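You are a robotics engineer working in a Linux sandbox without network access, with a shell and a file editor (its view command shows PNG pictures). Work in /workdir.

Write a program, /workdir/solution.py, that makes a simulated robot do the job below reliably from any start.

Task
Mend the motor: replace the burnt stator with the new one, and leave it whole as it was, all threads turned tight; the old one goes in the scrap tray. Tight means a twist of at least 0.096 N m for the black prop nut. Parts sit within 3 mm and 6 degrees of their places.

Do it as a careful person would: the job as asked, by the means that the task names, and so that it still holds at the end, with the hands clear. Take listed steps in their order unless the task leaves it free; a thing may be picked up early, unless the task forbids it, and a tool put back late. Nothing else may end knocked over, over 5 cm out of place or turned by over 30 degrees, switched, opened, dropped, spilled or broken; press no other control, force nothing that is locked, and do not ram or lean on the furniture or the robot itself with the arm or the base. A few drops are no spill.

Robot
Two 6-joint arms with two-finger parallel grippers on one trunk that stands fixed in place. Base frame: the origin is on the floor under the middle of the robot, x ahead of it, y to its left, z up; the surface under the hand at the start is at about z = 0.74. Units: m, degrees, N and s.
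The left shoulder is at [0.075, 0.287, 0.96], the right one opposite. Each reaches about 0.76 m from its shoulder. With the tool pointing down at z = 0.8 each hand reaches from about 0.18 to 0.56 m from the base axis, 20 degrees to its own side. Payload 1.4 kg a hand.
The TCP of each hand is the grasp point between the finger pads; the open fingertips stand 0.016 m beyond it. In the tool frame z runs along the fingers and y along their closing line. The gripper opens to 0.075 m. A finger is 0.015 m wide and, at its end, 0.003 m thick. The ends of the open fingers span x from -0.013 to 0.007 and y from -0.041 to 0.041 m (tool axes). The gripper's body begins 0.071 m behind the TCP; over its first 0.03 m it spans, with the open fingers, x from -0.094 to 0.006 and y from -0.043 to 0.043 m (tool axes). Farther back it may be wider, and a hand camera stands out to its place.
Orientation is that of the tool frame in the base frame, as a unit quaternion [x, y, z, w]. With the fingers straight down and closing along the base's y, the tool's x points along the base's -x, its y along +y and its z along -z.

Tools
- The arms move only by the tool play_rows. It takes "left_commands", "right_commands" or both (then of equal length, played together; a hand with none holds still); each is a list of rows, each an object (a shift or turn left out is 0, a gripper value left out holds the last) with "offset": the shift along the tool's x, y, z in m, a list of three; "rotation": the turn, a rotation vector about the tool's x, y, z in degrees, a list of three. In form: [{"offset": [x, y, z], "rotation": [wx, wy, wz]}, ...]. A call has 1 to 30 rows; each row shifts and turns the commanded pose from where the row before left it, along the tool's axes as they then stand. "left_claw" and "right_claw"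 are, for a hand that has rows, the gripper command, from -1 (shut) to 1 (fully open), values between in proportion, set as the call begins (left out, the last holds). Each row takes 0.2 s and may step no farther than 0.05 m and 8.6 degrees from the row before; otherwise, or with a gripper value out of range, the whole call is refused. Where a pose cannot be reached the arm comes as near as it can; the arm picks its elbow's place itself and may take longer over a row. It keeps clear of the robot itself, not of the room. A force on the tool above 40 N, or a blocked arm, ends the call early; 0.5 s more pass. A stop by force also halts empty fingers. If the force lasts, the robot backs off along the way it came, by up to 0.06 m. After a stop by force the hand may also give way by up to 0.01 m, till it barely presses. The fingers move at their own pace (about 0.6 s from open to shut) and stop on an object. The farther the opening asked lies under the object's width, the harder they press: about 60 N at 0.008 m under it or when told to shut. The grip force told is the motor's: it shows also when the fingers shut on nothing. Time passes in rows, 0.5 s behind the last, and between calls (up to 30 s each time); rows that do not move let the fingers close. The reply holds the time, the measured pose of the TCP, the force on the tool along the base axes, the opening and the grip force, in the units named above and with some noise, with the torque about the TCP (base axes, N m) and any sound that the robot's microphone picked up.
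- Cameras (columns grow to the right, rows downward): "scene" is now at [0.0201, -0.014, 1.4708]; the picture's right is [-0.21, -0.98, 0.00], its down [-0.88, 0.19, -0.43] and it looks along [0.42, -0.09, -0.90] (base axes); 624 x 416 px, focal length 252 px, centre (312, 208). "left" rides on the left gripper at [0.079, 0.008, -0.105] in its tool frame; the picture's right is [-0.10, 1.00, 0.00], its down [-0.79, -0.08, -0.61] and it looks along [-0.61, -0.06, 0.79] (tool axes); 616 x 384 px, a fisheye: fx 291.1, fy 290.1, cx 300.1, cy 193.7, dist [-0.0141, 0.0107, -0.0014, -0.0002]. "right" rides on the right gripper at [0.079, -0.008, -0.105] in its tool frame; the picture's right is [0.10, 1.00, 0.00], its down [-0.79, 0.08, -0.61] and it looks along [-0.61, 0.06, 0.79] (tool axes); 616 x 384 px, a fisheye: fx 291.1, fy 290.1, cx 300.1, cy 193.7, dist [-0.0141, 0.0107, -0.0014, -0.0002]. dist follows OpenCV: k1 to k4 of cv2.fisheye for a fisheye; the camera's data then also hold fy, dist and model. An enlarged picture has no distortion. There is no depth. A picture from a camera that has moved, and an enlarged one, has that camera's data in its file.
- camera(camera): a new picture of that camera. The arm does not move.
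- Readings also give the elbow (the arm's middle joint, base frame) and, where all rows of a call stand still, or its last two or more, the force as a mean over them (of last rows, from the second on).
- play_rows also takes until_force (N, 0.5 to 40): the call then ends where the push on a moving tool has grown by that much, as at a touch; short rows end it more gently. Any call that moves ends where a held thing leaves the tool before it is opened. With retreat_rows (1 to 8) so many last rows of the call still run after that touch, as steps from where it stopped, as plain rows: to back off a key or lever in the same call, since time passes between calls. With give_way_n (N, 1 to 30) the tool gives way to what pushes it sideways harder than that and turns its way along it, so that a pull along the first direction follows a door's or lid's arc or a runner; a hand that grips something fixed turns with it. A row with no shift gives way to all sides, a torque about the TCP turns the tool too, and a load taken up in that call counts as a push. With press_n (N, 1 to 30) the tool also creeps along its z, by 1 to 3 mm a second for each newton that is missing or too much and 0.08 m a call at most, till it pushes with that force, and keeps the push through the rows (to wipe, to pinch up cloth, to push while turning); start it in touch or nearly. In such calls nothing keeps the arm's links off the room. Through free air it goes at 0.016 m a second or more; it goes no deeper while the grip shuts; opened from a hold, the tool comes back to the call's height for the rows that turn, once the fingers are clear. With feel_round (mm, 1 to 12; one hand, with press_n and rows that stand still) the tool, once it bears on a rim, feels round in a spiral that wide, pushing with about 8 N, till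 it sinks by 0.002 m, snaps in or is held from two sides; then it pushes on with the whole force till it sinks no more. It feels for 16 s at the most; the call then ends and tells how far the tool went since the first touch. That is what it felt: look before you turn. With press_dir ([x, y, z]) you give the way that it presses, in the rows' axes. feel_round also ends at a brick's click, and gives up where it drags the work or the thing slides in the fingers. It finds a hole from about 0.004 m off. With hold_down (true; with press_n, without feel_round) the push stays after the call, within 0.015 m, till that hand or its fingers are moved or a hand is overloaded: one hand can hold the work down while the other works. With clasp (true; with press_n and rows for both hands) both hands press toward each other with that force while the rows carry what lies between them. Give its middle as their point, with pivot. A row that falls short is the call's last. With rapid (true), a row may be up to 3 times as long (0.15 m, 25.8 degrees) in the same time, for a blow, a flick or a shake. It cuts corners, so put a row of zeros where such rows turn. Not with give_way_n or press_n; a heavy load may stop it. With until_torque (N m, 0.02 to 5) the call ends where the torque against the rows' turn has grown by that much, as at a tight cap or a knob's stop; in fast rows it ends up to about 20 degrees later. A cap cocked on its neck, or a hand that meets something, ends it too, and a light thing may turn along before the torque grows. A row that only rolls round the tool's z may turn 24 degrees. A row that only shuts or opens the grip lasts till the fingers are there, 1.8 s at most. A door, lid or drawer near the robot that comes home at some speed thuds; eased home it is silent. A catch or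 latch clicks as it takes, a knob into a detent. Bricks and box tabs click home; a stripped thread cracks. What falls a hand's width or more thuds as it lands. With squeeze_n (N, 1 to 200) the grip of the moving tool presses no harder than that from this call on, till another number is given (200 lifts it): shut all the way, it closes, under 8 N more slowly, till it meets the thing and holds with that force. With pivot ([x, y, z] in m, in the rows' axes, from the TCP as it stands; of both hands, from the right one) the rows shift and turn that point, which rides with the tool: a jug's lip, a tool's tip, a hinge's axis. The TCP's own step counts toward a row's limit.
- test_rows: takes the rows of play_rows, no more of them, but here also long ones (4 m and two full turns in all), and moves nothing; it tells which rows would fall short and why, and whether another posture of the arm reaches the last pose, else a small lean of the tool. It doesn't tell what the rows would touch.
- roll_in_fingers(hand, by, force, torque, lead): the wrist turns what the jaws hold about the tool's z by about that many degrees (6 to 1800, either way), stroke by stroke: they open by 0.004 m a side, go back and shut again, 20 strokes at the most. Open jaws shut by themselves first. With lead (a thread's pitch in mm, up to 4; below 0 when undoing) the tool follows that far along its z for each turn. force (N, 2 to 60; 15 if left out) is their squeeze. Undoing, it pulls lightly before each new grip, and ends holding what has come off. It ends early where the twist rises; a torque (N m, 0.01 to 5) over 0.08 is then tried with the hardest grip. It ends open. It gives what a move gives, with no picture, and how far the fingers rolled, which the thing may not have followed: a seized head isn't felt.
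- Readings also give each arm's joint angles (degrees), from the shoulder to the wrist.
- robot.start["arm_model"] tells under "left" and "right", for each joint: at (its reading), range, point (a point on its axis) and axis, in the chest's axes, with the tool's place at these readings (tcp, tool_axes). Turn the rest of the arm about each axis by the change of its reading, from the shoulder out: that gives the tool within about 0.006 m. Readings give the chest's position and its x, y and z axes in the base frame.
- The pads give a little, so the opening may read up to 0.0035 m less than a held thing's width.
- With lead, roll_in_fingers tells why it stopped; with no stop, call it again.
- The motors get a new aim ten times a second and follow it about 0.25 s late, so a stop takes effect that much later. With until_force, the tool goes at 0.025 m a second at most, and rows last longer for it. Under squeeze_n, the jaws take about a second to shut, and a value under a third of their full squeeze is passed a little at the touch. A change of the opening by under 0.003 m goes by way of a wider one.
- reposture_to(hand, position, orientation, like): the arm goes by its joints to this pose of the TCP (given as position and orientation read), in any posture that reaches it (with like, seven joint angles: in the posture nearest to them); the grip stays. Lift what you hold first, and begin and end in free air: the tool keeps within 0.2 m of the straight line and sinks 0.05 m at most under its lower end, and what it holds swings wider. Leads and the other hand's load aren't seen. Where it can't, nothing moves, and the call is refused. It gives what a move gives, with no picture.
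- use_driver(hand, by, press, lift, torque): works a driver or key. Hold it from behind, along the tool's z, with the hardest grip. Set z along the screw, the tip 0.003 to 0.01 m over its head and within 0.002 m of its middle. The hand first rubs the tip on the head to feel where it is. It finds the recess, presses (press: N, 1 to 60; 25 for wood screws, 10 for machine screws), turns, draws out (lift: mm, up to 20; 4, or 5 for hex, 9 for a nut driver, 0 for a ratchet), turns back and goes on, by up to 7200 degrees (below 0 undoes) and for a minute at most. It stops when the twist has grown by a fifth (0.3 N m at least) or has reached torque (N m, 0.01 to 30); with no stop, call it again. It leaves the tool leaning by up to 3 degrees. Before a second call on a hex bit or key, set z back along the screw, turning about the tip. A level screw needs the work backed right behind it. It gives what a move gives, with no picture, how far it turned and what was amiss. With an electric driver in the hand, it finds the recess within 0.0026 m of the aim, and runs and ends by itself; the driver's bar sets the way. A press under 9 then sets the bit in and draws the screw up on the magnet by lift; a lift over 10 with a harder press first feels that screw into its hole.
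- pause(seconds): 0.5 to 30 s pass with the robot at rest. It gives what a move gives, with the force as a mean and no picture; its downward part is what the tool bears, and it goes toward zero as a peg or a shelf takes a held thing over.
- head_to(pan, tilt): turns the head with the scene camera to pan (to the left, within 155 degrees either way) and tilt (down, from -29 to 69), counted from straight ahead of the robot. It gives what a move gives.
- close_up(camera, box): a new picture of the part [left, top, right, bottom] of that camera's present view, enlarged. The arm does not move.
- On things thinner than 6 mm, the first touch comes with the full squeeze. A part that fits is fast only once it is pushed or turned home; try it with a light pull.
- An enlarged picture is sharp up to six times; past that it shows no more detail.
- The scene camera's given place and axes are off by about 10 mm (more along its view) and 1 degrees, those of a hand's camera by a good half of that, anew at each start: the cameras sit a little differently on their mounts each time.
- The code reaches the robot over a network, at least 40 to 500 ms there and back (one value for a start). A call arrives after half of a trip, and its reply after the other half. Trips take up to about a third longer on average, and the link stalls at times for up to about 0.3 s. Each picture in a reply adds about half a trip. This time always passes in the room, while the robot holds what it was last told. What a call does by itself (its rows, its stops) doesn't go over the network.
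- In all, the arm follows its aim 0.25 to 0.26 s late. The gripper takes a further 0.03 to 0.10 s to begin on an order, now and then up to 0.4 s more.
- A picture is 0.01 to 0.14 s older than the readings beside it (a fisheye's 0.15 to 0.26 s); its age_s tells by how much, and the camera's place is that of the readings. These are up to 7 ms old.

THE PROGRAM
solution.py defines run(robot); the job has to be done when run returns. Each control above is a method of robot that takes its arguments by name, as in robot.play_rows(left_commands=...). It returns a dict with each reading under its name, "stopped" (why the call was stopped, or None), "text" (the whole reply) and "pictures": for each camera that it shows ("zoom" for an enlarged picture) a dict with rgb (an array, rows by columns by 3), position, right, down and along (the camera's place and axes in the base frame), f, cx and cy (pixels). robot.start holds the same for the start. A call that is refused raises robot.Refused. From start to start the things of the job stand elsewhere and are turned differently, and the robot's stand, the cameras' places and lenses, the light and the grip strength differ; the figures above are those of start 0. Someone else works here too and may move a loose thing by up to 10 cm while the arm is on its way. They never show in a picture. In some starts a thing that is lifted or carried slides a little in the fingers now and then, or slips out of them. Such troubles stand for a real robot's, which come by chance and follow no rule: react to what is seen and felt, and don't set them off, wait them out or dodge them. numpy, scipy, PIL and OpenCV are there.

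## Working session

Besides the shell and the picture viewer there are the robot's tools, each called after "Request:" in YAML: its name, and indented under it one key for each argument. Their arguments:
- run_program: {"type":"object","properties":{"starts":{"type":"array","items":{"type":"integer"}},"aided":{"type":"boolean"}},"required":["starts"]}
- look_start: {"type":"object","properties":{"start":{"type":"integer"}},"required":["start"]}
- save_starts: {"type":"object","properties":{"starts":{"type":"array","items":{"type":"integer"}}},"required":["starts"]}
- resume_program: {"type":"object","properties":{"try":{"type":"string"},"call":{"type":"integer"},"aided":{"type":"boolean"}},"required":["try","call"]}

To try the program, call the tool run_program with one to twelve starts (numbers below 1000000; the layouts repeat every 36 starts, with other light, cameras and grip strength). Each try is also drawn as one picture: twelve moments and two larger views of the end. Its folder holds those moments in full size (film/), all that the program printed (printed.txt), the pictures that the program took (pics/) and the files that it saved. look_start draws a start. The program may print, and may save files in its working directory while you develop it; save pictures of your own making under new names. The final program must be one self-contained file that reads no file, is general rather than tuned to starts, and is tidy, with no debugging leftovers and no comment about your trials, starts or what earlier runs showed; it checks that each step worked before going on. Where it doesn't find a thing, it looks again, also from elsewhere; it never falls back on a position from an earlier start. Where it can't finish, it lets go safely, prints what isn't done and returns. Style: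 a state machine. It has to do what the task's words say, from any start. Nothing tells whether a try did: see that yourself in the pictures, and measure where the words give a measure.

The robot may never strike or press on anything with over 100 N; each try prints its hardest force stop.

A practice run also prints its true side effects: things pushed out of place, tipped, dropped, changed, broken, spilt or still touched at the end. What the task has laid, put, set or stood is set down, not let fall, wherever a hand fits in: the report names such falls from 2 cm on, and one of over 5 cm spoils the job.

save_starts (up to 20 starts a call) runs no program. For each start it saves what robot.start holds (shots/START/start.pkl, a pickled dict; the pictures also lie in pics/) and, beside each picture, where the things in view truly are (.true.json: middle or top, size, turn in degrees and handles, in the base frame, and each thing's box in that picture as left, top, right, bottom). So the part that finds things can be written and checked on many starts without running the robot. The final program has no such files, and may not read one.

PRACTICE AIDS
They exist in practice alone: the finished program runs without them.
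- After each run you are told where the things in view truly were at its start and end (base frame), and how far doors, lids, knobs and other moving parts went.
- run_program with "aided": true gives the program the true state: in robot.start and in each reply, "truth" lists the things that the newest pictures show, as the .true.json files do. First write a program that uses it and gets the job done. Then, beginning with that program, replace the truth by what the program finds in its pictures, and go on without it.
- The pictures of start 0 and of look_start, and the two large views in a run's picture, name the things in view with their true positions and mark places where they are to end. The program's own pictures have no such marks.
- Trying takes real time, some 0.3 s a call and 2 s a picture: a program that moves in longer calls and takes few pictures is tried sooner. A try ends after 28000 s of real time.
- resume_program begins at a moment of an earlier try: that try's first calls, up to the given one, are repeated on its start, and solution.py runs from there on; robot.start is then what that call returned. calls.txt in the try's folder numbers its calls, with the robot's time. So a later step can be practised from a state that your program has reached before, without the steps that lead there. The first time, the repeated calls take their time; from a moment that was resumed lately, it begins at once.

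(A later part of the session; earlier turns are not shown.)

Request:
run_program:
  starts: [212,213,214,215,216,217,218,219,220,221,222,223]

```text
start 212: the program ran to its end; ended at 1405 s after 746 calls; force stops 0; side effects: none; picture: runs/064_start212/film.png
truly, at the start (base frame, m): motor test stand middle [0.487, -0.089, 0.798], turned -157.0 degrees; stator middle [0.408, -0.204, 0.748], turned 41.0 degrees; motor bell middle [0.487, -0.089, 0.805], turned -157.0 degrees; long propeller middle [0.487, -0.089, 0.821], turned -67.0 degrees; black prop nut middle [0.487, -0.089, 0.841], turned -157.0 degrees; red spinner middle [0.487, -0.089, 0.858], turned -157.0 degrees; scrap top [0.554, 0.09, 0.744], turned -135.0 degrees; motor leaflet middle [0.598, -0.252, 0.873], turned -132.0 degrees; red motor arm middle [0.34, -0.47, 0.76], turned -45.0 degrees; scrap tray middle [0.554, 0.09, 0.752], turned -135.0 degrees; silver motor arm middle [0.296, -0.514, 0.76], turned -45.0 degrees; silver motor arm middle [0.252, -0.557, 0.76], turned -45.0 degrees
truly, at the end (base frame, m): motor test stand middle [0.487, -0.089, 0.798], turned -157.0 degrees; stator middle [0.487, -0.089, 0.794], turned 53.0 degrees; motor bell middle [0.487, -0.089, 0.805], turned -156.0 degrees; long propeller middle [0.487, -0.089, 0.821], turned -66.0 degrees; orange collar middle [0.487, -0.088, 0.83], turned -156.0 degrees; black prop nut middle [0.487, -0.089, 0.841], turned -93.0 degrees; red spinner middle [0.487, -0.089, 0.858], turned -158.0 degrees; burnt stator middle [0.552, 0.089, 0.752], turned -150.0 degrees; scrap top [0.554, 0.09, 0.744], turned -135.0 degrees; silver motor arm middle [0.296, -0.514, 0.76], turned -45.0 degrees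; red motor arm middle [0.34, -0.47, 0.76], turned -45.0 degrees; silver motor arm middle [0.252, -0.557, 0.76], turned -45.0 degrees; red motor arm middle [0.208, -0.601, 0.76], turned -45.0 degrees; blue flight controller middle [0.438, -0.577, 0.744], turned -135.0 degrees; green canopy middle [0.389, -0.641, 0.75], turned -135.0 degrees; green power board middle [0.329, -0.701, 0.748], turned -135.0 degrees
pick_up: the table wasn't felt beside the burnt stator
The motor is mended, and the burnt stator lies in the scrap tray.

start 213: the program ran to its end; ended at 1387 s after 819 calls; force stops 0; side effects: none; picture: runs/064_start213/film.png
truly, at the start (base frame, m): motor test stand middle [0.445, -0.113, 0.798], turned -110.0 degrees; stator middle [0.7, -0.057, 0.748], turned 149.0 degrees; motor bell middle [0.445, -0.113, 0.805], turned -110.0 degrees; long propeller middle [0.445, -0.113, 0.821], turned -20.0 degrees; orange collar middle [0.445, -0.113, 0.83], turned -110.0 degrees; black prop nut middle [0.445, -0.113, 0.841], turned -110.0 degrees; red spinner middle [0.445, -0.113, 0.858], turned -110.0 degrees; burnt stator middle [0.445, -0.113, 0.794], turned -110.0 degrees; scrap top [0.66, 0.055, 0.744], turned -135.0 degrees
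truly, at the end (base frame, m): motor test stand middle [0.446, -0.114, 0.798], turned -109.0 degrees; stator middle [0.446, -0.113, 0.794], turned 71.0 degrees; motor bell middle [0.446, -0.113, 0.805], turned -109.0 degrees; long propeller middle [0.446, -0.113, 0.821], turned -19.0 degrees; orange collar middle [0.446, -0.114, 0.83], turned -109.0 degrees; black prop nut middle [0.446, -0.114, 0.841], turned -46.0 degrees; red spinner middle [0.446, -0.114, 0.858], turned -109.0 degrees; burnt stator middle [0.656, 0.061, 0.752], turned -90.0 degrees; scrap top [0.66, 0.054, 0.744], turned -135.0 degrees; silver motor arm middle [0.402, -0.549, 0.76], turned -45.0 degrees; silver motor arm middle [0.358, -0.593, 0.76], turned -45.0 degrees; red motor arm middle [0.446, -0.505, 0.76], turned -45.0 degrees; red motor arm middle [0.314, -0.637, 0.76], turned -45.0 degrees
pick_up: the bell doesn't show where it was
The motor is mended, and the burnt stator lies in the scrap tray.

start 214: the program ran to its end; ended at 1372 s after 726 calls; force stops 0; side effects: none; picture: runs/064_start214/film.png
truly, at the start (base frame, m): motor test stand middle [0.449, -0.199, 0.798], turned -79.0 degrees; stator middle [0.434, -0.032, 0.748], turned -23.0 degrees; motor bell middle [0.449, -0.199, 0.805], turned -79.0 degrees; long propeller middle [0.449, -0.199, 0.821], turned 11.0 degrees; orange collar middle [0.449, -0.199, 0.83], turned -79.0 degrees; black prop nut middle [0.449, -0.199, 0.841], turned -79.0 degrees; red spinner middle [0.449, -0.199, 0.858], turned -79.0 degrees; burnt stator middle [0.449, -0.199, 0.794], turned -79.0 degrees; scrap top [0.589, 0.055, 0.744], turned -135.0 degrees; red motor arm middle [0.375, -0.505, 0.76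], turned -45.0 degrees; silver motor arm middle [0.331, -0.549, 0.76], turned -45.0 degrees; silver motor arm middle [0.287, -0.593, 0.76], turned -45.0 degrees; red motor arm middle [0.244, -0.637, 0.76], turned -45.0 degrees
truly, at the end (base frame, m): motor test stand middle [0.449, -0.199, 0.798], turned -79.0 degrees; stator middle [0.449, -0.198, 0.794], turned -108.0 degrees; motor bell middle [0.449, -0.199, 0.805], turned -79.0 degrees; long propeller middle [0.449, -0.198, 0.821], turned 11.0 degrees; orange collar middle [0.449, -0.198, 0.83], turned -79.0 degrees; black prop nut middle [0.449, -0.199, 0.841], turned 4.0 degrees; red spinner middle [0.449, -0.199, 0.858], turned -78.0 degrees; burnt stator middle [0.588, 0.055, 0.752], turned 45.0 degrees; scrap top [0.589, 0.054, 0.744], turned -135.0 degrees; red motor arm middle [0.375, -0.505, 0.76], turned -45.0 degrees; silver motor arm middle [0.331, -0.549, 0.76], turned -45.0 degrees; silver motor arm middle [0.287, -0.593, 0.76], turned -45.0 degrees; red motor arm middle [0.244, -0.637, 0.76], turned -45.0 degrees; blue flight controller middle [0.474, -0.612, 0.744], turned -135.0 degrees; green canopy middle [0.424, -0.676, 0.75], turned -135.0 degrees
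The motor is mended, and the burnt stator lies in the scrap tray.

start 215: the program ran to its end; ended at 1311 s after 659 calls; force stops 0; side effects: none; picture: runs/064_start215/film.png
truly, at the start (base frame, m): motor test stand middle [0.403, -0.187, 0.798], turned -162.0 degrees; stator middle [0.356, 0.016, 0.748], turned -52.0 degrees; motor bell middle [0.403, -0.187, 0.805], turned -162.0 degrees; long propeller middle [0.403, -0.187, 0.821], turned -72.0 degrees; orange collar middle [0.403, -0.187, 0.83], turned -162.0 degrees; black prop nut middle [0.403, -0.187, 0.841], turned -162.0 degrees; red spinner middle [0.403, -0.187, 0.858], turned -162.0 degrees; burnt stator middle [0.403, -0.187, 0.794], turned -162.0 degrees; scrap top [0.483, 0.019, 0.744], turned -135.0 degrees; motor leaflet middle [0.616, -0.32, 0.873], turned -122.0 degrees; red motor arm middle [0.269, -0.54, 0.76], turned -45.0 degrees; scrap tray middle [0.483, 0.019, 0.752], turned -135.0 degrees; silver motor arm middle [0.225, -0.584, 0.76], turned -45.0 degrees
truly, at the end (base frame, m): motor test stand middle [0.403, -0.187, 0.798], turned -162.0 degrees; stator middle [0.403, -0.187, 0.794], turned -42.0 degrees; motor bell middle [0.404, -0.187, 0.805], turned -163.0 degrees; long propeller middle [0.403, -0.187, 0.821], turned -72.0 degrees; orange collar middle [0.403, -0.187, 0.83], turned -162.0 degrees; black prop nut middle [0.403, -0.187, 0.841], turned -120.0 degrees; red spinner middle [0.403, -0.187, 0.858], turned -161.0 degrees; burnt stator middle [0.482, 0.016, 0.752], turned -135.0 degrees; scrap top [0.483, 0.019, 0.744], turned -135.0 degrees; red motor arm middle [0.269, -0.54, 0.76], turned -45.0 degrees; silver motor arm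 middle [0.225, -0.584, 0.76], turned -45.0 degrees; silver motor arm middle [0.181, -0.628, 0.76], turned -45.0 degrees; blue flight controller middle [0.368, -0.648, 0.744], turned -135.0 degrees; red motor arm middle [0.138, -0.672, 0.76], turned -45.0 degrees; green canopy middle [0.318, -0.711, 0.75], turned -135.0 degrees; motor leaflet middle [0.616, -0.32, 0.873], turned -122.0 degrees
The motor is mended, and the burnt stator lies in the scrap tray.

start 216: the program ran to its end; ended at 1279 s after 764 calls; force stops 0; side effects: none; picture: runs/064_start216/film.png
truly, at the start (base frame, m): motor test stand middle [0.32, -0.088, 0.798], turned -108.0 degrees; stator middle [0.443, 0.009, 0.748], turned 133.0 degrees; motor bell middle [0.32, -0.088, 0.805], turned -108.0 degrees; long propeller middle [0.32, -0.088, 0.821], turned -18.0 degrees; orange collar middle [0.32, -0.088, 0.83], turned -108.0 degrees; black prop nut middle [0.32, -0.088, 0.841], turned -108.0 degrees; red spinner middle [0.32, -0.088, 0.858], turned -108.0 degrees; burnt stator middle [0.32, -0.088, 0.794], turned -108.0 degrees; scrap top [0.518, 0.125, 0.744], turned -135.0 degrees; motor leaflet middle [0.562, -0.194, 0.873], turned -145.0 degrees; scrap tray middle [0.518, 0.125, 0.752], turned -135.0 degrees; red motor arm middle [0.304, -0.434, 0.76], turned -45.0 degrees; silver motor arm middle [0.261, -0.478, 0.76], turned -45.0 degrees
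truly, at the end (base frame, m): motor test stand middle [0.32, -0.088, 0.798], turned -108.0 degrees; stator middle [0.319, -0.088, 0.794], turned 102.0 degrees; motor bell middle [0.32, -0.088, 0.805], turned -108.0 degrees; long propeller middle [0.32, -0.087, 0.821], turned -18.0 degrees; orange collar middle [0.32, -0.088, 0.83], turned -108.0 degrees; black prop nut middle [0.32, -0.088, 0.841], turned -24.0 degrees; red spinner middle [0.32, -0.088, 0.858], turned -107.0 degrees; burnt stator middle [0.519, 0.125, 0.752], turned 1.0 degrees; scrap top [0.518, 0.125, 0.744], turned -135.0 degrees; silver motor arm middle [0.261, -0.478, 0.76], turned -45.0 degrees; red motor arm middle [0.304, -0.434, 0.76], turned -45.0 degrees; silver motor arm middle [0.217, -0.522, 0.76], turned -45.0 degrees; red motor arm middle [0.173, -0.566, 0.76], turned -45.0 degrees; blue flight controller middle [0.403, -0.542, 0.744], turned -135.0 degrees; green canopy middle [0.354, -0.605, 0.75], turned -135.0 degrees; green power board middle [0.294, -0.665, 0.748], turned -135.0 degrees
pick_up: the bell doesn't show where it was
The motor is mended, and the burnt stator lies in the scrap tray.

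start 217: the program ran to its end; ended at 1329 s after 771 calls; force stops 0; side effects: none; picture: runs/064_start217/film.png
truly, at the start (base frame, m): motor test stand middle [0.439, -0.025, 0.798], turned -91.0 degrees; stator middle [0.532, 0.074, 0.748], turned -49.0 degrees; motor bell middle [0.439, -0.025, 0.805], turned -91.0 degrees; long propeller middle [0.439, -0.025, 0.821], turned -1.0 degrees; orange collar middle [0.439, -0.025, 0.83], turned -91.0 degrees; black prop nut middle [0.439, -0.025, 0.841], turned -91.0 degrees; red spinner middle [0.439, -0.025, 0.858], turned -91.0 degrees; burnt stator middle [0.439, -0.025, 0.794], turned -91.0 degrees; scrap top [0.589, 0.196, 0.744], turned -135.0 degrees; red motor arm middle [0.375, -0.364, 0.76], turned -45.0 degrees; silver motor arm middle [0.331, -0.407, 0.76], turned -45.0 degrees; motor leaflet middle [0.624, -0.224, 0.873], turned -127.0 degrees; scrap tray middle [0.589, 0.196, 0.752], turned -135.0 degrees; silver motor arm middle [0.287, -0.451, 0.76], turned -45.0 degrees; red motor arm middle [0.244, -0.495, 0.76], turned -45.0 degrees; blue flight controller middle [0.474, -0.471, 0.744], turned -135.0 degrees
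truly, at the end (base frame, m): motor test stand middle [0.439, -0.025, 0.798], turned -91.0 degrees; stator middle [0.439, -0.025, 0.794], turned 149.0 degrees; motor bell middle [0.439, -0.025, 0.805], turned -91.0 degrees; long propeller middle [0.439, -0.025, 0.821], turned -1.0 degrees; orange collar middle [0.439, -0.025, 0.83], turned -91.0 degrees; black prop nut middle [0.439, -0.025, 0.841], turned -1.0 degrees; red spinner middle [0.439, -0.025, 0.858], turned -92.0 degrees; burnt stator middle [0.584, 0.197, 0.752], turned 30.0 degrees; scrap top [0.589, 0.196, 0.744], turned -135.0 degrees; silver motor arm middle [0.287, -0.451, 0.76], turned -45.0 degrees; red motor arm middle [0.244, -0.495, 0.76], turned -45.0 degrees; silver motor arm middle [0.331, -0.407, 0.76], turned -45.0 degrees; red motor arm middle [0.375, -0.364, 0.76], turned -45.0 degrees; green canopy middle [0.424, -0.534, 0.75], turned -135.0 degrees; green power board middle [0.364, -0.595, 0.748], turned -135.0 degrees; blue flight controller middle [0.474, -0.471, 0.744], turned -135.0 degrees
The motor is mended, and the burnt stator lies in the scrap tray.

start 218: the program ran to its end; ended at 1232 s after 719 calls; force stops 0; side effects: none; picture: runs/064_start218/film.png
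truly, at the start (base frame, m): motor test stand middle [0.346, -0.153, 0.798], turned -146.0 degrees; stator middle [0.533, 0.093, 0.748], turned -51.0 degrees; motor bell middle [0.346, -0.153, 0.805], turned -146.0 degrees; long propeller middle [0.346, -0.153, 0.821], turned -56.0 degrees; orange collar middle [0.346, -0.153, 0.83], turned -146.0 degrees; black prop nut middle [0.346, -0.153, 0.841], turned -146.0 degrees; red spinner middle [0.346, -0.153, 0.858], turned -146.0 degrees; burnt stator middle [0.346, -0.153, 0.794], turned -146.0 degrees; scrap top [0.474, -0.011, 0.744], turned -100.0 degrees; motor leaflet middle [0.603, -0.252, 0.873], turned -142.0 degrees; red motor arm middle [0.34, -0.47, 0.76], turned -45.0 degrees; silver motor arm middle [0.296, -0.514, 0.76], turned -45.0 degrees; scrap tray middle [0.474, -0.011, 0.752], turned -100.0 degrees; silver motor arm middle [0.252, -0.557, 0.76], turned -45.0 degrees; blue flight controller middle [0.439, -0.577, 0.744], turned -135.0 degrees
truly, at the end (base frame, m): motor test stand middle [0.346, -0.153, 0.798], turned -146.0 degrees; stator middle [0.346, -0.153, 0.794], turned -26.0 degrees; motor bell middle [0.346, -0.153, 0.805], turned -145.0 degrees; long propeller middle [0.346, -0.153, 0.821], turned -56.0 degrees; orange collar middle [0.346, -0.154, 0.83], turned -147.0 degrees; black prop nut middle [0.346, -0.153, 0.841], turned -43.0 degrees; red spinner middle [0.346, -0.153, 0.858], turned -148.0 degrees; burnt stator middle [0.47, -0.012, 0.752], turned -144.0 degrees; scrap top [0.475, -0.01, 0.744], turned -100.0 degrees; silver motor arm middle [0.296, -0.514, 0.76], turned -45.0 degrees; red motor arm middle [0.34, -0.47, 0.76], turned -45.0 degrees; silver motor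 arm middle [0.252, -0.557, 0.76], turned -45.0 degrees; red motor arm middle [0.208, -0.601, 0.76], turned -45.0 degrees; blue flight controller middle [0.439, -0.577, 0.744], turned -135.0 degrees; green canopy middle [0.389, -0.641, 0.75], turned -135.0 degrees; green power board middle [0.329, -0.701, 0.748], turned -135.0 degrees
The motor is mended, and the burnt stator lies in the scrap tray.

start 219: the program ran to its end; ended at 1301 s after 750 calls; force stops 0; side effects: none; picture: runs/064_start219/film.png
truly, at the start (base frame, m): motor test stand middle [0.447, -0.038, 0.798], turned -147.0 degrees; stator middle [0.255, -0.132, 0.748], turned 35.0 degrees; motor bell middle [0.447, -0.038, 0.805], turned -147.0 degrees; long propeller middle [0.447, -0.038, 0.821], turned -57.0 degrees; orange collar middle [0.447, -0.038, 0.83], turned -147.0 degrees; black prop nut middle [0.447, -0.038, 0.841], turned -147.0 degrees; red spinner middle [0.447, -0.038, 0.858], turned -147.0 degrees; burnt stator middle [0.447, -0.038, 0.794], turned -147.0 degrees; scrap top [0.554, 0.09, 0.744], turned -135.0 degrees; motor leaflet middle [0.544, -0.24, 0.873], turned -143.0 degrees; scrap tray middle [0.554, 0.09, 0.752], turned -135.0 degrees; red motor arm middle [0.34, -0.47, 0.76], turned -45.0 degrees
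truly, at the end (base frame, m): motor test stand middle [0.447, -0.038, 0.798], turned -147.0 degrees; stator middle [0.447, -0.038, 0.794], turned -27.0 degrees; motor bell middle [0.447, -0.038, 0.805], turned -147.0 degrees; long propeller middle [0.447, -0.038, 0.821], turned -57.0 degrees; orange collar middle [0.447, -0.038, 0.83], turned -146.0 degrees; black prop nut middle [0.447, -0.038, 0.841], turned -154.0 degrees; red spinner middle [0.447, -0.038, 0.858], turned -146.0 degrees; burnt stator middle [0.55, 0.09, 0.752], turned 0.0 degrees; scrap top [0.554, 0.09, 0.744], turned -135.0 degrees; silver motor arm middle [0.296, -0.514, 0.76], turned -45.0 degrees; red motor arm middle [0.34, -0.47, 0.76], turned -45.0 degrees; silver motor arm middle [0.252, -0.557, 0.76], turned -45.0 degrees; red motor arm middle [0.208, -0.601, 0.76], turned -45.0 degrees; blue flight controller middle [0.439, -0.577, 0.744], turned -135.0 degrees; green canopy middle [0.389, -0.641, 0.75], turned -135.0 degrees; motor leaflet middle [0.544, -0.24, 0.873], turned -143.0 degrees
The motor is mended, and the burnt stator lies in the scrap tray.

start 220: the program ran to its end; ended at 1206 s after 709 calls; force stops 0; side effects: none; picture: runs/064_start220/film.png
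truly, at the start (base frame, m): motor test stand middle [0.492, -0.136, 0.798], turned -116.0 degrees; stator middle [0.376, -0.014, 0.748], turned 26.0 degrees; motor bell middle [0.492, -0.136, 0.805], turned -116.0 degrees; long propeller middle [0.492, -0.136, 0.821], turned -26.0 degrees; orange collar middle [0.492, -0.136, 0.83], turned -116.0 degrees; black prop nut middle [0.492, -0.136, 0.841], turned -116.0 degrees; red spinner middle [0.492, -0.136, 0.858], turned -116.0 degrees; burnt stator middle [0.492, -0.136, 0.794], turned -116.0 degrees; scrap top [0.554, 0.09, 0.744], turned -135.0 degrees; red motor arm middle [0.34, -0.47, 0.76], turned -45.0 degrees; motor leaflet middle [0.648, -0.32, 0.873], turned -122.0 degrees; scrap tray middle [0.554, 0.09, 0.752], turned -135.0 degrees; silver motor arm middle [0.296, -0.514, 0.76], turned -45.0 degrees; silver motor arm middle [0.252, -0.557, 0.76], turned -45.0 degrees; blue flight controller middle [0.439, -0.577, 0.744], turned -135.0 degrees
truly, at the end (base frame, m): motor test stand middle [0.492, -0.135, 0.798], turned -116.0 degrees; stator middle [0.491, -0.136, 0.794], turned -25.0 degrees; motor bell middle [0.492, -0.135, 0.805], turned -116.0 degrees; long propeller middle [0.491, -0.135, 0.821], turned -26.0 degrees; orange collar middle [0.491, -0.135, 0.83], turned -116.0 degrees; black prop nut middle [0.492, -0.135, 0.841], turned -4.0 degrees; red spinner middle [0.492, -0.135, 0.858], turned -116.0 degrees; burnt stator middle [0.551, 0.089, 0.752], turned -60.0 degrees; scrap top [0.554, 0.09, 0.744], turned -135.0 degrees; silver motor arm middle [0.296, -0.514, 0.76], turned -45.0 degrees; red motor arm middle [0.34, -0.47, 0.76], turned -45.0 degrees; silver motor arm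 middle [0.252, -0.557, 0.76], turned -45.0 degrees; red motor arm middle [0.208, -0.601, 0.76], turned -45.0 degrees; blue flight controller middle [0.439, -0.577, 0.744], turned -135.0 degrees; green canopy middle [0.389, -0.641, 0.75], turned -135.0 degrees; green power board middle [0.329, -0.701, 0.748], turned -135.0 degrees
The motor is mended, and the burnt stator lies in the scrap tray.

start 221: the program ran to its end; ended at 1209 s after 668 calls; force stops 0; side effects: none; picture: runs/064_start221/film.png
truly, at the start (base frame, m): motor test stand middle [0.342, -0.168, 0.798], turned -132.0 degrees; stator middle [0.401, -0.006, 0.748], turned 19.0 degrees; motor bell middle [0.342, -0.168, 0.805], turned -132.0 degrees; long propeller middle [0.342, -0.168, 0.821], turned -42.0 degrees; orange collar middle [0.342, -0.168, 0.83], turned -132.0 degrees; black prop nut middle [0.342, -0.168, 0.841], turned -132.0 degrees; red spinner middle [0.342, -0.168, 0.858], turned -132.0 degrees; burnt stator middle [0.342, -0.168, 0.794], turned -132.0 degrees; scrap top [0.47, -0.09, 0.744], turned -145.0 degrees; red motor arm middle [0.304, -0.505, 0.76], turned -45.0 degrees; motor leaflet middle [0.58, -0.313, 0.873], turned -139.0 degrees; silver motor arm middle [0.261, -0.549, 0.76], turned -45.0 degrees; silver motor arm middle [0.217, -0.593, 0.76], turned -45.0 degrees; scrap tray middle [0.47, -0.09, 0.752], turned -145.0 degrees; blue flight controller middle [0.403, -0.612, 0.744], turned -135.0 degrees; red motor arm middle [0.173, -0.637, 0.76], turned -45.0 degrees
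truly, at the end (base frame, m): motor test stand middle [0.342, -0.168, 0.798], turned -132.0 degrees; stator middle [0.342, -0.168, 0.794], turned -72.0 degrees; motor bell middle [0.342, -0.168, 0.805], turned -132.0 degrees; long propeller middle [0.343, -0.168, 0.821], turned -42.0 degrees; orange collar middle [0.342, -0.168, 0.83], turned -132.0 degrees; black prop nut middle [0.342, -0.168, 0.841], turned -57.0 degrees; red spinner middle [0.342, -0.168, 0.858], turned -132.0 degrees; burnt stator middle [0.469, -0.092, 0.752], turned -115.0 degrees; scrap top [0.47, -0.09, 0.744], turned -145.0 degrees; red motor arm middle [0.304, -0.505, 0.76], turned -45.0 degrees; silver motor arm middle [0.261, -0.549, 0.76], turned -45.0 degrees; silver motor arm middle [0.217, -0.593, 0.76], turned -45.0 degrees; red motor arm middle [0.173, -0.637, 0.76], turned -45.0 degrees; blue flight controller middle [0.403, -0.612, 0.744], turned -135.0 degrees; green canopy middle [0.354, -0.676, 0.75], turned -135.0 degrees; motor leaflet middle [0.58, -0.313, 0.873], turned -139.0 degrees
pick_up: the new stator doesn't show where it was
The motor is mended, and the burnt stator lies in the scrap tray.

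start 222: the program ran to its end; ended at 1314 s after 806 calls; force stops 0; side effects: none; picture: runs/064_start222/film.png
truly, at the start (base frame, m): motor test stand middle [0.475, -0.212, 0.798], turned -173.0 degrees; stator middle [0.519, 0.037, 0.748], turned -133.0 degrees; motor bell middle [0.475, -0.212, 0.805], turned -173.0 degrees; long propeller middle [0.475, -0.212, 0.821], turned -83.0 degrees; orange collar middle [0.475, -0.212, 0.83], turned -173.0 degrees; black prop nut middle [0.475, -0.212, 0.841], turned -173.0 degrees; red spinner middle [0.475, -0.212, 0.858], turned -173.0 degrees; burnt stator middle [0.475, -0.212, 0.794], turned -173.0 degrees; scrap top [0.608, -0.047, 0.744], turned -170.0 degrees; red motor arm middle [0.41, -0.47, 0.76], turned -45.0 degrees; silver motor arm middle [0.367, -0.514, 0.76], turned -45.0 degrees; silver motor arm middle [0.323, -0.557, 0.76], turned -45.0 degrees; red motor arm middle [0.279, -0.601, 0.76], turned -45.0 degrees
truly, at the end (base frame, m): motor test stand middle [0.475, -0.211, 0.798], turned -173.0 degrees; stator middle [0.475, -0.212, 0.794], turned -113.0 degrees; motor bell middle [0.476, -0.212, 0.805], turned -173.0 degrees; long propeller middle [0.476, -0.212, 0.821], turned -83.0 degrees; orange collar middle [0.476, -0.211, 0.83], turned -173.0 degrees; black prop nut middle [0.475, -0.211, 0.841], turned -109.0 degrees; red spinner middle [0.475, -0.211, 0.858], turned -170.0 degrees; burnt stator middle [0.601, -0.047, 0.752], turned -140.0 degrees; scrap top [0.608, -0.047, 0.744], turned -170.0 degrees; silver motor arm middle [0.323, -0.557, 0.76], turned -45.0 degrees; silver motor arm middle [0.367, -0.514, 0.76], turned -45.0 degrees;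 red motor arm middle [0.279, -0.601, 0.76], turned -45.0 degrees; red motor arm middle [0.41, -0.47, 0.76], turned -45.0 degrees; green canopy middle [0.46, -0.641, 0.75], turned -135.0 degrees; blue flight controller middle [0.509, -0.577, 0.744], turned -135.0 degrees; green power board middle [0.4, -0.701, 0.748], turned -135.0 degrees
The motor is mended, and the burnt stator lies in the scrap tray.

start 223: the program ran to its end; ended at 1207 s after 703 calls; force stops 0; side effects: none; picture: runs/064_start223/film.png
truly, at the start (base frame, m): motor test stand middle [0.435, -0.15, 0.798], turned -142.0 degrees; stator middle [0.303, -0.102, 0.748], turned 53.0 degrees; motor bell middle [0.435, -0.15, 0.805], turned -142.0 degrees; long propeller middle [0.435, -0.15, 0.821], turned -52.0 degrees; orange collar middle [0.435, -0.15, 0.83], turned -142.0 degrees; black prop nut middle [0.435, -0.15, 0.841], turned -142.0 degrees; red spinner middle [0.435, -0.15, 0.858], turned -142.0 degrees; burnt stator middle [0.435, -0.15, 0.794], turned -142.0 degrees; scrap top [0.347, -0.013, 0.744], turned 139.0 degrees; red motor arm middle [0.304, -0.434, 0.76], turned -45.0 degrees; scrap tray middle [0.347, -0.013, 0.752], turned 139.0 degrees; silver motor arm middle [0.261, -0.478, 0.76], turned -45.0 degrees; motor leaflet middle [0.627, -0.279, 0.873], turned -122.0 degrees; silver motor arm middle [0.217, -0.522, 0.76], turned -45.0 degrees; blue flight controller middle [0.403, -0.542, 0.744], turned -135.0 degrees; red motor arm middle [0.173, -0.566, 0.76], turned -45.0 degrees
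truly, at the end (base frame, m): motor test stand middle [0.435, -0.15, 0.798], turned -142.0 degrees; stator middle [0.436, -0.15, 0.794], turned 8.0 degrees; motor bell middle [0.436, -0.15, 0.805], turned -141.0 degrees; long propeller middle [0.436, -0.15, 0.821], turned -52.0 degrees; orange collar middle [0.436, -0.15, 0.83], turned -142.0 degrees; black prop nut middle [0.435, -0.15, 0.841], turned -44.0 degrees; red spinner middle [0.435, -0.15, 0.858], turned -136.0 degrees; burnt stator middle [0.346, -0.015, 0.752], turned -131.0 degrees; scrap top [0.347, -0.013, 0.744], turned 139.0 degrees; red motor arm middle [0.304, -0.434, 0.76], turned -45.0 degrees; silver motor arm middle [0.261, -0.478, 0.76], turned -45.0 degrees; silver motor arm middle [0.217, -0.522, 0.76], turned -45.0 degrees; red motor arm middle [0.173, -0.566, 0.76], turned -45.0 degrees; blue flight controller middle [0.403, -0.542, 0.744], turned -135.0 degrees; green canopy middle [0.354, -0.605, 0.75], turned -135.0 degrees; green power board middle [0.294, -0.665, 0.748], turned -135.0 degrees
The motor is mended, and the burnt stator lies in the scrap tray.
```

```bash
cd /workdir; sed -n 1,40p solution.py; grep -n "TIGHT\|PITCH\|LEAD\|roll_in_fingers\|until_torque\|self.way\|def tighten\|def unscrew\|def screw\|def undo" solution.py
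```

```text
"""Mend the motor on the test stand: take it apart, scrap the burnt stator, and build it up with the new one.

The head's camera finds the things on the table. The hand's camera then tells, from how the stand shows in
it, where the fingers truly are, and touch tells the last millimetres. Job is the state machine:

    survey -> choose -> pick_up -> lay_down | put_on -> survey
                     -> loosen -> set_aside -> lay_down
                     -> tighten | rake -> survey
                     -> check, the end

A step that fails its check leads to recover and a new survey; what is missing there, look_around seeks
with the hands' cameras. After too many troubles, give_up lets go and tells what isn't done.
"""
import contextlib
import itertools
from collections import namedtuple

import cv2
import numpy as np
from scipy.spatial.transform import Rotation

# ---------------------------------------------------------------- geometry

UP = np.array([0.0, 0.0, 1.0])
DOWN = np.diag([-1.0, 1.0, -1.0])


def rot(axis, degrees):
    c, s = np.cos(np.radians(degrees)), np.sin(np.radians(degrees))
    return np.array({"x": [[1, 0, 0], [0, c, -s], [0, s, c]],
                     "y": [[c, 0, s], [0, 1, 0], [-s, 0, c]],
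                     "z": [[c, -s, 0], [s, c, 0], [0, 0, 1]]}[axis])


def turn(vector):
    return Rotation.from_rotvec(vector).as_matrix()


def turn_vector(matrix):
    return Rotation.from_matrix(matrix).as_rotvec()
230:THREAD_PITCH, THREAD_LENGTH = 0.001, 0.006
926:        self.drive(self.way_up(self.aim)[1:] + self.way_up(self.as_read(tool))[::-1], **options)
931:            self.drive(self.way_up(self.aim)[1:] + [pose(REST_PLACES[self.side], tool_axes(-20))])
1211:        return [way for place in found for way in self.ways_on(thing, arms, place)] if tip > 45 else found
1353:SNUG_TORQUE, TIGHT_TORQUE, FULL_TORQUE = 0.11, 0.17, 0.26
1354:MOST_STROKES = round(1.6 * THREAD_LENGTH / THREAD_PITCH * 360 / STROKE)
1561:        lead = way * THREAD_PITCH * STROKE / 360
1801:    def tighten(self):
1805:            if arm.torque > SNUG_TORQUE and self.twist_home(arm, nut) > TIGHT_TORQUE:
```

```bash
cd /workdir; for s in 219 220 215; do echo == $s; grep -n "roll_in\|until_torque" runs/064_start$s/calls.txt | cut -c1-260 | tail -12; tail -25 runs/064_start$s/calls.txt | cut -c1-200; done | head -120
```

```text
== 219
726 1263.8 s play_rows
727 1265.1 s play_rows
728 1266.5 s play_rows
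729 1267.8 s play_rows
730 1269.1 s play_rows
731 1270.4 s play_rows
732 1271.8 s play_rows
733 1273.0 s play_rows
734 1274.4 s play_rows
735 1275.7 s play_rows
736 1277.2 s play_rows
737 1278.5 s play_rows
738 1279.6 s play_rows
739 1281.7 s play_rows
740 1283.0 s play_rows
741 1283.2 s close_up
742 1283.7 s close_up
743 1289.2 s play_rows
744 1290.5 s play_rows
745 1290.7 s close_up
746 1295.5 s play_rows
747 1295.7 s close_up
748 1296.2 s close_up
749 1300.5 s play_rows
750 1300.7 s close_up
== 220
685 1170.4 s play_rows
686 1171.7 s play_rows
687 1172.9 s play_rows
688 1174.2 s play_rows
689 1175.5 s play_rows
690 1176.7 s play_rows
691 1178.0 s play_rows
692 1179.3 s play_rows
693 1180.6 s play_rows
694 1181.8 s play_rows
695 1183.1 s play_rows
696 1184.4 s play_rows
697 1185.6 s play_rows
698 1186.9 s play_rows
699 1187.9 s play_rows
700 1190.0 s play_rows
701 1190.2 s close_up
702 1190.6 s close_up
703 1195.9 s play_rows
704 1196.1 s close_up
705 1200.6 s play_rows
706 1200.8 s close_up
707 1201.2 s close_up
708 1205.3 s play_rows
709 1205.5 s close_up
== 215
635 1269.0 s close_up
636 1270.9 s play_rows
637 1272.4 s play_rows
638 1273.9 s play_rows
639 1275.5 s play_rows
640 1277.1 s play_rows
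641 1278.7 s play_rows
642 1280.2 s play_rows
643 1281.8 s play_rows
644 1283.3 s play_rows
645 1284.9 s play_rows
646 1286.4 s play_rows
647 1287.9 s play_rows
648 1289.5 s play_rows
649 1290.8 s play_rows
650 1293.1 s play_rows
651 1293.6 s close_up
652 1294.4 s close_up
653 1299.3 s play_rows
654 1299.8 s close_up
655 1304.5 s play_rows
656 1305.0 s close_up
657 1305.7 s close_up
658 1310.0 s play_rows
659 1310.4 s close_up
```

```bash
cd /workdir; sed -n 205,262p solution.py; sed -n 1345,1360p solution.py; sed -n 1520,1610p solution.py; sed -n 1700,1885p solution.py
```

```text
                 Piece("any", revolved((11.6, 3.1))), Piece("any", revolved((11.7, 3.35), (11.7, 11.5)))]
COLLAR = [rim(3.2, 9), Piece("any", revolved((9, 0), (9.4, 0.3), (9.4, 8.5), (8.9, 9)))]
PROPELLER = [rim(3.15, 10), Piece("any", revolved((11, 10))), Piece(None, box((-13, 13), (-6, 6), (3, 8))),
             *(Piece("any", blade) for blade in around(2, BLADE)), Piece("any", revolved((11, 0.6), (11, 9.5)))]
SPOKES = [Piece("any", spoke) for spoke in around(6, box((6, 20.5), (-2, 2), (15.2, 17.7)))]
DRUM = Piece("any", revolved((21, 0.3), (21, 13.3)), False)
BANDS = [Piece(None, revolved((21, 8.3), (21, 13.3))), Piece("red", revolved((21, 5), (21, 8))),
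         Piece(None, revolved((21, 0), (21, 4.7)))]
BELL = [rim(3.2, 22), rim(7, 22), Piece(None, revolved((7.3, 14), (7.3, 22))), *SPOKES, rim(18.1, 13.9), DRUM, *BANDS]
BELL_UNDERSIDE = [rim(18.1, 0), rim(20.6, 0), DRUM, *BANDS[::-1], *SPOKES]
TOOTH = box((17.4,), (-3.8, 3.8), (0.6, 12.4))
SLOT = np.vstack([box((10.3,), (-0.25, 0.25), (14.6,)), box((15.6,), (-0.9, 0.9), (14.6,))]) @ rot("z", 15)
COILS = np.vstack(around(12, box((15.8,), (-3.1, 3.1), (12.4, 14.6))))
CROWN = np.vstack(around(12, np.vstack([box((15.6,), (-3, 3), (14.6,)), TOOTH[1::2]])))
COPPER = revolved((13, 14.6))
CORE = [rim(7.3, 14.5), Piece("any", revolved((9.9, 14.5)))]
TEETH = [Piece("any", tooth, False) for tooth in around(12, TOOTH)]
BURNT_STATOR = [*CORE, Piece("any", CROWN), *TEETH]
NEW_STATOR = [*CORE, *(Piece("any", slot, False) for slot in around(6, SLOT)), Piece("orange", COILS),
              Piece(None, CROWN), *TEETH]
TRAY = [Piece("yellow", rounded(revolved((5, 0), (8, 21), (7.5, 24), count=16), 40, 40))]
BASE = [Piece(None, revolved((20, 39), (20, 46))), Piece(None, revolved((15, 16), (15, 40))),
        Piece("blue", rounded(revolved((2, 14), (1.85, 14.8), (1.4, 15.4), (0.8, 15.85), (0, 16), count=8), 63, 48))]
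POST_TOP, SHAFT_TOP = 0.0675, 0.116
TRAY_FLOOR, TRAY_MOUTH = 0.004, box((-43, 43), (-43, 43), (24,))
THREAD_PITCH, THREAD_LENGTH = 0.001, 0.006
STROKE = 120


def bare_shaft(start):
    """What stands of the shaft and of the stator's post above a height."""
    shaft = Piece("any", revolved((3, np.clip(1000 * start, 67.5, 114)), (3, 114), (1.8, 116)))
    post = Piece("any", revolved((7, min(1000 * start, 64.5)), (7, 64.5), (5.7, 67.5)))
    return [piece for piece, top in ((shaft, SHAFT_TOP), (post, POST_TOP)) if start < top]


class Thing:
    """A thing of the job. Lengths are given in mm; its frame lies in the middle of its underside.

    period: the turn after which it looks the same, 0 if it is round. seat: its height on the stand.
    width and foot: how wide it is where the fingers take it, and how far up that begins.
    gates: its heights at which its bore meets the end of the shaft or of the post.
    underside: its pieces as seen from below, if it can stand on its head and looks different then.
    known: whether it still stands at its frame. doubts: how often in a row a hand has looked for it in vain.
    fallen: whether it has slipped from the fingers and no hand has seen it stand well since.
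    """

    def __init__(self, name, pieces, colour, size, period=0, seat=0, width=0, foot=0, gates=(116,), underside=None):
        self.name, self.pieces, self.underside, self.colour, self.period = name, pieces, underside, colour, period
        self.size, self.gates = np.array(size) / 1000, np.array(gates) / 1000
        self.seat, self.width, self.foot = seat / 1000, (width or size[1]) / 1000, foot / 1000
        self.is_round = period < 90
        self.points = lattice(self.size, self.is_round)
        self.frame = pose((TABLE + self.seat) * UP)
        self.known, self.doubts, self.fallen = False, 0, False

    @property
    def bodies(self):
                        for lean in range(-10, 30, 5) for hold in nut.holds(0, lean))


# ---------------------------------------------------------------- the job

# The nut is run down with a light squeeze, under which the fingers slip once it is snug. It counts as
# tight from 0.096 N m, and is turned to well over that, as the joints' friction shows in the reading.
RUNNING_SQUEEZE = 30
SNUG_TORQUE, TIGHT_TORQUE, FULL_TORQUE = 0.11, 0.17, 0.26
MOST_STROKES = round(1.6 * THREAD_LENGTH / THREAD_PITCH * 360 / STROKE)
FEELING_STEPS = 0.0014 * np.array([(0, 0), (0, 0), (1, 0), (-1, 0), (0, 1), (0, -1)])
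MOST_MOVES, MOST_TROUBLES = 70, 20


class Job:
    """The state machine. Each state is a method that returns the next one, or None at the end.
        if move.cost > MOST_COST:
            if thing not in self.bench.stack:
                thing.known, thing.doubts = False, thing.doubts + 1
            raise Trouble(f"no way was found to move the {thing.name}")
        self.move = move
        self.bring_out(move.arm)

    def reach_for(self):
        """Bring the open fingers round the thing of the present move, looking again on the way down."""
        _, arm, thing, hold, _ = self.move
        height, on_motor = thing.height(thing.frame), thing in self.bench.stack

        def clearance():
            return arm.tips - thing.ground(thing.frame)[2, 3]

        arm.travel(raised(thing.frame @ hold, height + (0.02 if on_motor else 0.035)), opening=thing.width + PLAY)
        self.see(arm, thing)
        arm.settle(raised(thing.frame @ hold, height + 0.003), 0.003, 0.004)
        if on_motor:
            arm.settle(raised(thing.frame @ hold, 0.001), 0.003, 0.004)
            self.see(arm, thing)
            arm.settle(thing.frame @ hold)
            return
        if not arm.probe(-clearance() - 0.012, 3, 0.002, clearance() - 0.005):
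            raise Trouble(f"the table wasn't felt beside the {thing.name}")
        if clearance() > max(0.007, 0.6 * height) and arm.tips > TABLE + 0.004:
            raise Trouble(f"the fingers met something on their way down beside the {thing.name}")
        thing.frame = felt = raised(thing.frame, clearance())
        arm.rise(0.003, rest=2)
        for _ in range(3):
            self.see(arm, thing, felt=True)
            grip = raised(thing.frame @ hold, (felt - thing.frame)[2, 3])
            off = distance(grip, arm.tool)
            arm.settle(raised(grip, 0.0025), 0.0015, 0.003)
            if off < 0.004:
                break
        arm.settle(grip)

    def strokes(self, way, squeeze):
        """Turn the nut off the thread if way is 1, onto it if way is -1; yields after each stroke, still gripping."""
        _, arm, nut, hold, _ = self.move
        lead = way * THREAD_PITCH * STROKE / 360
        press = 0.001 * min(way, 0)

        def grip(side):
            return turned(nut.frame, side * way * STROKE / 2) @ hold

        def swing_to(aim):
            arm.drive([aim], rest=2, wait=2 * arm.shut, opening=nut.width + PLAY, rapid=True)

        self.reach_for()
        for count in range(MOST_STROKES):
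            if count % 6 == 0 or distance(arm.aim, arm.read) > 0.005:
                course = []
                for side in (1, 0, -1):
                    swing_to(arm.as_read(grip(side)))
                    self.see(arm, nut)
                    course.insert(0, arm.as_read(grip(side)))
            else:
                swing_to(start)
            arm.settle(grip(-1), 0.0015, 0.002)
            start = raised(arm.aim, lead)
            arm.shut_on(nut, squeeze)
            climb = arm.read[2, 3] - course[0][2, 3] + press
            stroke = [raised(arm.aim, press), raised(course[1], climb + lead / 2), raised(course[2], climb + lead)]
            arm.drive(stroke, rest=2)
            nut.frame = raised(nut.frame, lead)
            yield

    def twist_home(self, arm, nut):
        """Turn the snug nut on in small steps with the hardest grip; returns the twist at which it stood."""
        arm.let_go()
        arm.drive([swung(arm.aim, rot("z", 45))])
        arm.shut_on(nut)
        twists = []
        while len(twists) < 15 and max(twists, default=0) < FULL_TORQUE:
            arm.drive([swung(arm.aim, rot("z", -3))], rest=2)
            twists.append(arm.torque)
        arm.let_go()
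        return max(twists[-2:])

    def lift_off(self, arm, thing, pull, free):
        """Pull lightly at the gripped top part of the motor, and lift it off if it comes; True if it did."""
        hold = inverse(thing.frame) @ arm.tool
        if arm.probe(0.003, pull, 0.0012, 0.002, free=free):
            return False
        self.bench.stack.pop()
        thing.frame = arm.tool @ inverse(hold)
        arm.take(thing)
        self.leave_shaft(arm)
        self.check_grip(arm, just_taken=True)
            arm.settle(pose((thing.frame - start)[:3, 3] + height * UP) @ start @ hold, 0.002, 0.003)
        if not arm.probe(-0.02, 2):
            raise Trouble(f"the {thing.name} wasn't felt under the fingertips")
        hold = inverse(thing.frame) @ arm.tool
        arm.drive([pose(share * (goal - start)[:3, 3] - 0.005 * UP) @ arm.aim for share in (0.15, 1)], step=0.003)
        arm.drive([arm.read])
        thing.frame = thing.rested(arm.tool @ inverse(hold))
        arm.rise(0.03, step=0.006)
        self.see(arm, thing)
        return self.survey

    def pick_up(self):
        """Take a thing off the shaft or off the table."""
        _, arm, thing, _, goal = self.move
        self.reach_for()
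        free = arm.push
        arm.shut_on(thing)
        if thing not in self.bench.stack:
            arm.take(thing)
            arm.rise(0.025, step=0.01)
            self.check_grip(arm, just_taken=True)
        elif not self.lift_off(arm, thing, 9 if thing is self.bench.spinner else 6.5, free):
            raise Trouble(f"the {thing.name} doesn't come off")
        return self.put_on if self.bench.on_shaft(goal) else self.lay_down

    def set_aside(self):
        """Choose a place on the mat for the held thing."""
        arm = self.carrier
        self.begin(self.bench.plan_aside(arm, arm.held), arm.held)
        return self.lay_down

    def lay_down(self):
        """Set the held thing down on the mat or in the tray."""
        _, arm, thing, _, goal = self.move
        tray = self.bench.tray
        arm.travel(raised(goal, 0.07) @ arm.hold)
        if tray.known and self.bench.in_tray(goal):
            within = inverse(tray.frame) @ goal
            self.see(arm, tray)
            goal = tray.frame @ within
        else:
            self.check_bare(arm, goal)
        sure = self.check_grip(arm)
        arm.drive([arm.as_read(raised(goal, 0.03) @ arm.hold)], step=0.015)
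        if not arm.probe(-0.05, 3, 0.002, 0.023 if sure else 0):
            raise Trouble(f"nothing was felt under the {thing.name}")
        arm.let_go()
        if thing is self.cornered:
            self.cornered = None
        arm.rise(thing.height(thing.frame) + 0.015, step=0.01)
        self.see(arm, thing)
        return self.survey

    def put_on(self):
        """Thread the held part onto the shaft and seat it."""
        _, arm, part, _, seat = self.move
        bench = self.bench
        arm.travel(raised(seat, SHAFT_TOP + 0.014 - part.seat) @ arm.hold)
        for gate in part.gates:
            for step in FEELING_STEPS:
                entry = pose(levelled(arm.tool)[:3, :2] @ step) @ raised(seat, gate - part.seat)
                self.sight(arm)
                arm.settle(raised(entry, 0.008) @ arm.hold, 0.002, 0.003)
                if not self.check_grip(arm):
                    raise Trouble(f"the {part.name} doesn't sit in the fingers as it was taken")
                self.sight(arm)
                arm.settle(raised(entry, 0.003) @ arm.hold, 0.0006, 0.002)
                if not arm.probe((entry - arm.load)[2, 3] - 0.0035, 3, 0.0012, over=entry @ arm.hold):
                    break
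                arm.rise(0.011, step=0.005)
            else:
                raise Trouble(f"the {part.name} doesn't go onto the shaft")
        rest = raised(seat, THREAD_LENGTH if part is bench.nut else 0)
        way = (arm.load - rest)[2, 3]
        arm.snapped = False
        arm.probe(-way - 0.006, 12 if part is bench.spinner else 4, lead=way - 0.002)
        short = (arm.load - rest)[2, 3]
        if short > 0.004:
            raise Trouble(f"the {part.name} stopped {short * 1000:.1f} mm above its seat")
        if part is bench.nut and short < -0.0045:
            part.fallen = True
            raise Trouble("the nut slid past the start of its thread, and may be upside down")
        if part is bench.spinner and not arm.snapped:
            raise Trouble("the spinner wasn't heard to snap on")
        arm.let_go()
        part.frame = rest
        bench.stack.append(part)
        arm.rise(part.size[2] + 0.015, step=0.01)
        self.see(arm, part)
        self.check_stack(arm)
        return self.survey

    def loosen(self):
        """Turn the nut off its thread, and keep hold of it once a light pull lifts it."""
        _, arm, nut, _, _ = self.move
        free = arm.push
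        for _ in self.strokes(1, FULL_SQUEEZE):
            if self.bench.standoff(nut) > THREAD_LENGTH - 0.0001 and self.lift_off(arm, nut, 5, free):
                return self.set_aside
        raise Trouble("the nut doesn't come off its thread")

    def tighten(self):
        """Run the nut down till it is snug, twist it home, and see that it stands on its seat."""
        _, arm, nut, _, _ = self.move
        for _ in self.strokes(-1, RUNNING_SQUEEZE):
            if arm.torque > SNUG_TORQUE and self.twist_home(arm, nut) > TIGHT_TORQUE:
                self.see(arm, nut)
                if self.bench.standoff(nut) > 0.001:
                    raise Trouble(f"the nut binds {self.bench.standoff(nut) * 1000:.1f} mm above its seat")
                self.tight = True
                arm.rise(nut.size[2] + 0.015, step=0.01)
                self.check_stack(arm)
                return self.survey
        raise Trouble("the nut doesn't get tight")

    def check(self):
        """Look the finished work over: the whole motor from the hand, the scrap tray from the head."""
        bench, arm = self.bench, self.main
        arm.travel(self.lookout(arm), opening=OPENING)
        self.see(arm, bench.spinner)
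        self.check_stack(arm)
        frame, _ = recognise(self.head_view(), bench.burnt, bench.burnt.turns(bench.burnt.frame), 0.02, FREE, 0.5)
        if frame is None:
            bench.burnt.known = False
            raise Trouble("the burnt stator doesn't show in the scrap tray")
        print("The motor is mended, and the burnt stator lies in the scrap tray.")

    def recover(self):
        """After a trouble, get the hand free of the work and look again."""
        bench, arm, thing = self.bench, self.carrier, self.move.thing
        if self.move.arm:
            self.move.arm.shunned.append(self.move.arm.tool)
        if arm:
            if bench.on_shaft(arm.load):
                self.leave_shaft(arm)
            else:
                bench.shunned.append(self.move.goal)
            return self.look_around if self.missing else self.set_aside
        for arm in self.arms:
            if arm.shut:
                arm.let_go()
        lost_near = thing in self.missing and thing.fallen and distance(thing.frame, bench.stand.frame) < 0.1
        return self.look_at_shaft if lost_near and bench.stand.known and thing.doubts % 3 == 0 else self.survey

    def look_at_shaft(self):
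        """See whether a part that was lost near the shaft has come to rest on it."""
        bench, (_, arm, part, _, _) = self.bench, self.move
        part.frame = raised(bench.seat(part), THREAD_LENGTH if part is bench.nut else 0)
        arm.travel(self.lookout(arm), opening=OPENING)
        bench.stack.append(part)
        try:
            self.see(arm, part)
        except Trouble:
            bench.stack.pop()
            raise
        part.known = True
        return self.survey

    def give_up(self):
        """Set down what is held, draw the hands back, and tell what isn't done."""
        bench, arm = self.bench, self.carrier
        if arm:
            with contextlib.suppress(Trouble, self.robot.Refused):
                if bench.on_shaft(arm.load):
                    self.leave_shaft(arm)
                self.set_aside()
                arm.travel(raised(self.move.goal, 0.03) @ arm.hold)
            with contextlib.suppress(Trouble, self.robot.Refused):
                arm.probe(TABLE - 0.02 - arm.tips, 3, 0.002)
        for arm in self.arms:
            with contextlib.suppress(Trouble, self.robot.Refused):
                if arm.shut:
                    arm.let_go()
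                arm.withdraw()
        for part in bench.mended:
            if part not in bench.stack:
                print(f"Not done: the {part.name} is not on the motor.")
        if bench.nut in bench.stack and bench.burnt not in bench.stack and not self.tight:
            print("Not done: the prop nut is not tight.")
        if not bench.scrapped:
            print("Not done: the burnt stator is not in the scrap tray.")
        print("The job was given up before its last check was passed.")


def run(robot):
    Job(robot).run()
```

```bash
cd /workdir; ls dev | head -100 | tr '\n' ' '; echo; ls runs | sed 's/_.*//' | uniq -c | awk '{printf "%s:%s ", $2,$1}'; echo; grep -il "twist\|torque" runs/*/printed.txt | sed 's/_.*//' | uniq -c | tr '\n' ' '; echo; grep -n '"nut"\|"collar"\|"spinner"' solution.py; grep -n "def seat" -A14 solution.py; grep -n "def torque" -A6 solution.py; grep -i "twist\|stroke" runs/062_start118/printed.txt | cut -c1-200 | head -60
```

```text
__pycache__ b1.py b2.py base0.py c1.py c2.py c3.py c4.py c5.py c6.py cal.py ch.py d1.py d2.py d3.py d4.py devlog.py e1.py e2.py e_tmp.py ed.py err.pkl exp0.py f1.py f2.py f3.py final.sh final_v1.py final_v2.py fl.py h.py j1.py j2.py j3.py k1.pkl k2.pkl k3.pkl k4.pkl k5.pkl k6.pkl k7.pkl k8.pkl k9.pkl kin.py kin0.py l1.py l2.py lay.py m.py mk.sh mont.py n1.py p1.py p2.py py q1.py q2.py q3.py q4.py q5.py r1.py s1.py s2.py s3.py s4.py s5.py s6.py s7.py s8.py s9.py sm.sh src src_old src_v1 src_v2 src_v3 src_v4 src_v5 src_v6 src_v7 t.py t1.py t2.py top.py tr1.py tr2.py tr3.py tw.pkl u.py un.py v1.py v2.py v3.py v4.py w1.py w2.py w3.py x1.py x2.py x3.py 
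003:1 004:1 005:1 006:10 007:1 008:1 009:1 010:1 011:1 012:1 013:1 014:1 015:1 016:1 017:1 018:1 019:1 020:1 021:4 022:2 023:4 024:4 025:2 026:4 027:8 028:12 029:1 030:4 031:2 032:10 033:1 034:6 035:1 036:1 037:1 038:10 039:1 040:1 041:1 042:1 043:1 044:1 045:1 046:1 047:1 048:1 049:1 050:1 051:1 052:1 053:1 054:1 055:1 056:1 057:1 058:6 059:1 060:5 061:8 062:2 063:12 064:12 
      1 runs/003       1 runs/013       1 runs/015 
1080:        self.collar = Thing("collar", COLLAR, "orange", (19, 19, 9), seat=86, width=17.5, foot=1.5)
1082:        self.spinner = Thing("spinner", SPINNER, "red", (18, 18, 20), seat=108, width=16.8)
1129:    def seat(self, part):
1130-        return raised(self.stand.frame, part.seat)
1131-
1132-    def standoff(self, part):
1133-        """How far a part on the shaft stands above its seat."""
1134-        return part.frame[2, 3] - TABLE - part.seat
1135-
1136-    def sits_well(self, part):
1137-        """Whether a part on the shaft is turned as it was and, unless others lie on it, is down on its seat."""
1138-        askew = wrapped(heading(inverse(self.seat(part)) @ part.frame), part.period) if part.period else 0
1139-        most = THREAD_LENGTH + 0.002 if part is self.nut else 0.0016
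1140-        return abs(askew) < 4 and (part is not self.stack[-1] or self.standoff(part) < most)
1141-
1142:    def seats(self, thing):
1143-        """A part's seat as it was and, at a cost, the turns of it that look the same."""
1144-        return [Place(0, self.seat(thing), [0]),
1145-                Place(0 if thing is self.new else 1, self.seat(thing), range(0, 360, thing.period or 30))]
1146-
1147-    def tray_places(self):
1148-        return [Place(20 * np.linalg.norm(spot), self.tray.frame @ pose(spot + TRAY_FLOOR * UP), range(0, 360, 15))
1149-                for spot in box((-8, 0, 8), (-8, 0, 8), (0,))]
1150-
1151-    def spots_on(self, ground):
1152-        """Frames near which a small part may lie in the tray or on the stand's plate."""
1153-        spots = [TRAY_FLOOR * UP] if ground is self.tray else box((-40, 40), (-25, 25), (16,))
1154-        return [ground.frame @ pose(spot) for spot in spots]
1155-
1156-    def on_shaft(self, frame):
802:    def torque(self):
803-        return self.reading("wrist_torque")[2]
804-
805-    def as_true(self, read):
806-        wrist = read @ WRIST_JOINT
807-        return pose(wrist[:3, 3] + self.shift, self.twist @ wrist[:3, :3] @ self.roll) @ inverse(WRIST_JOINT)
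808-
```

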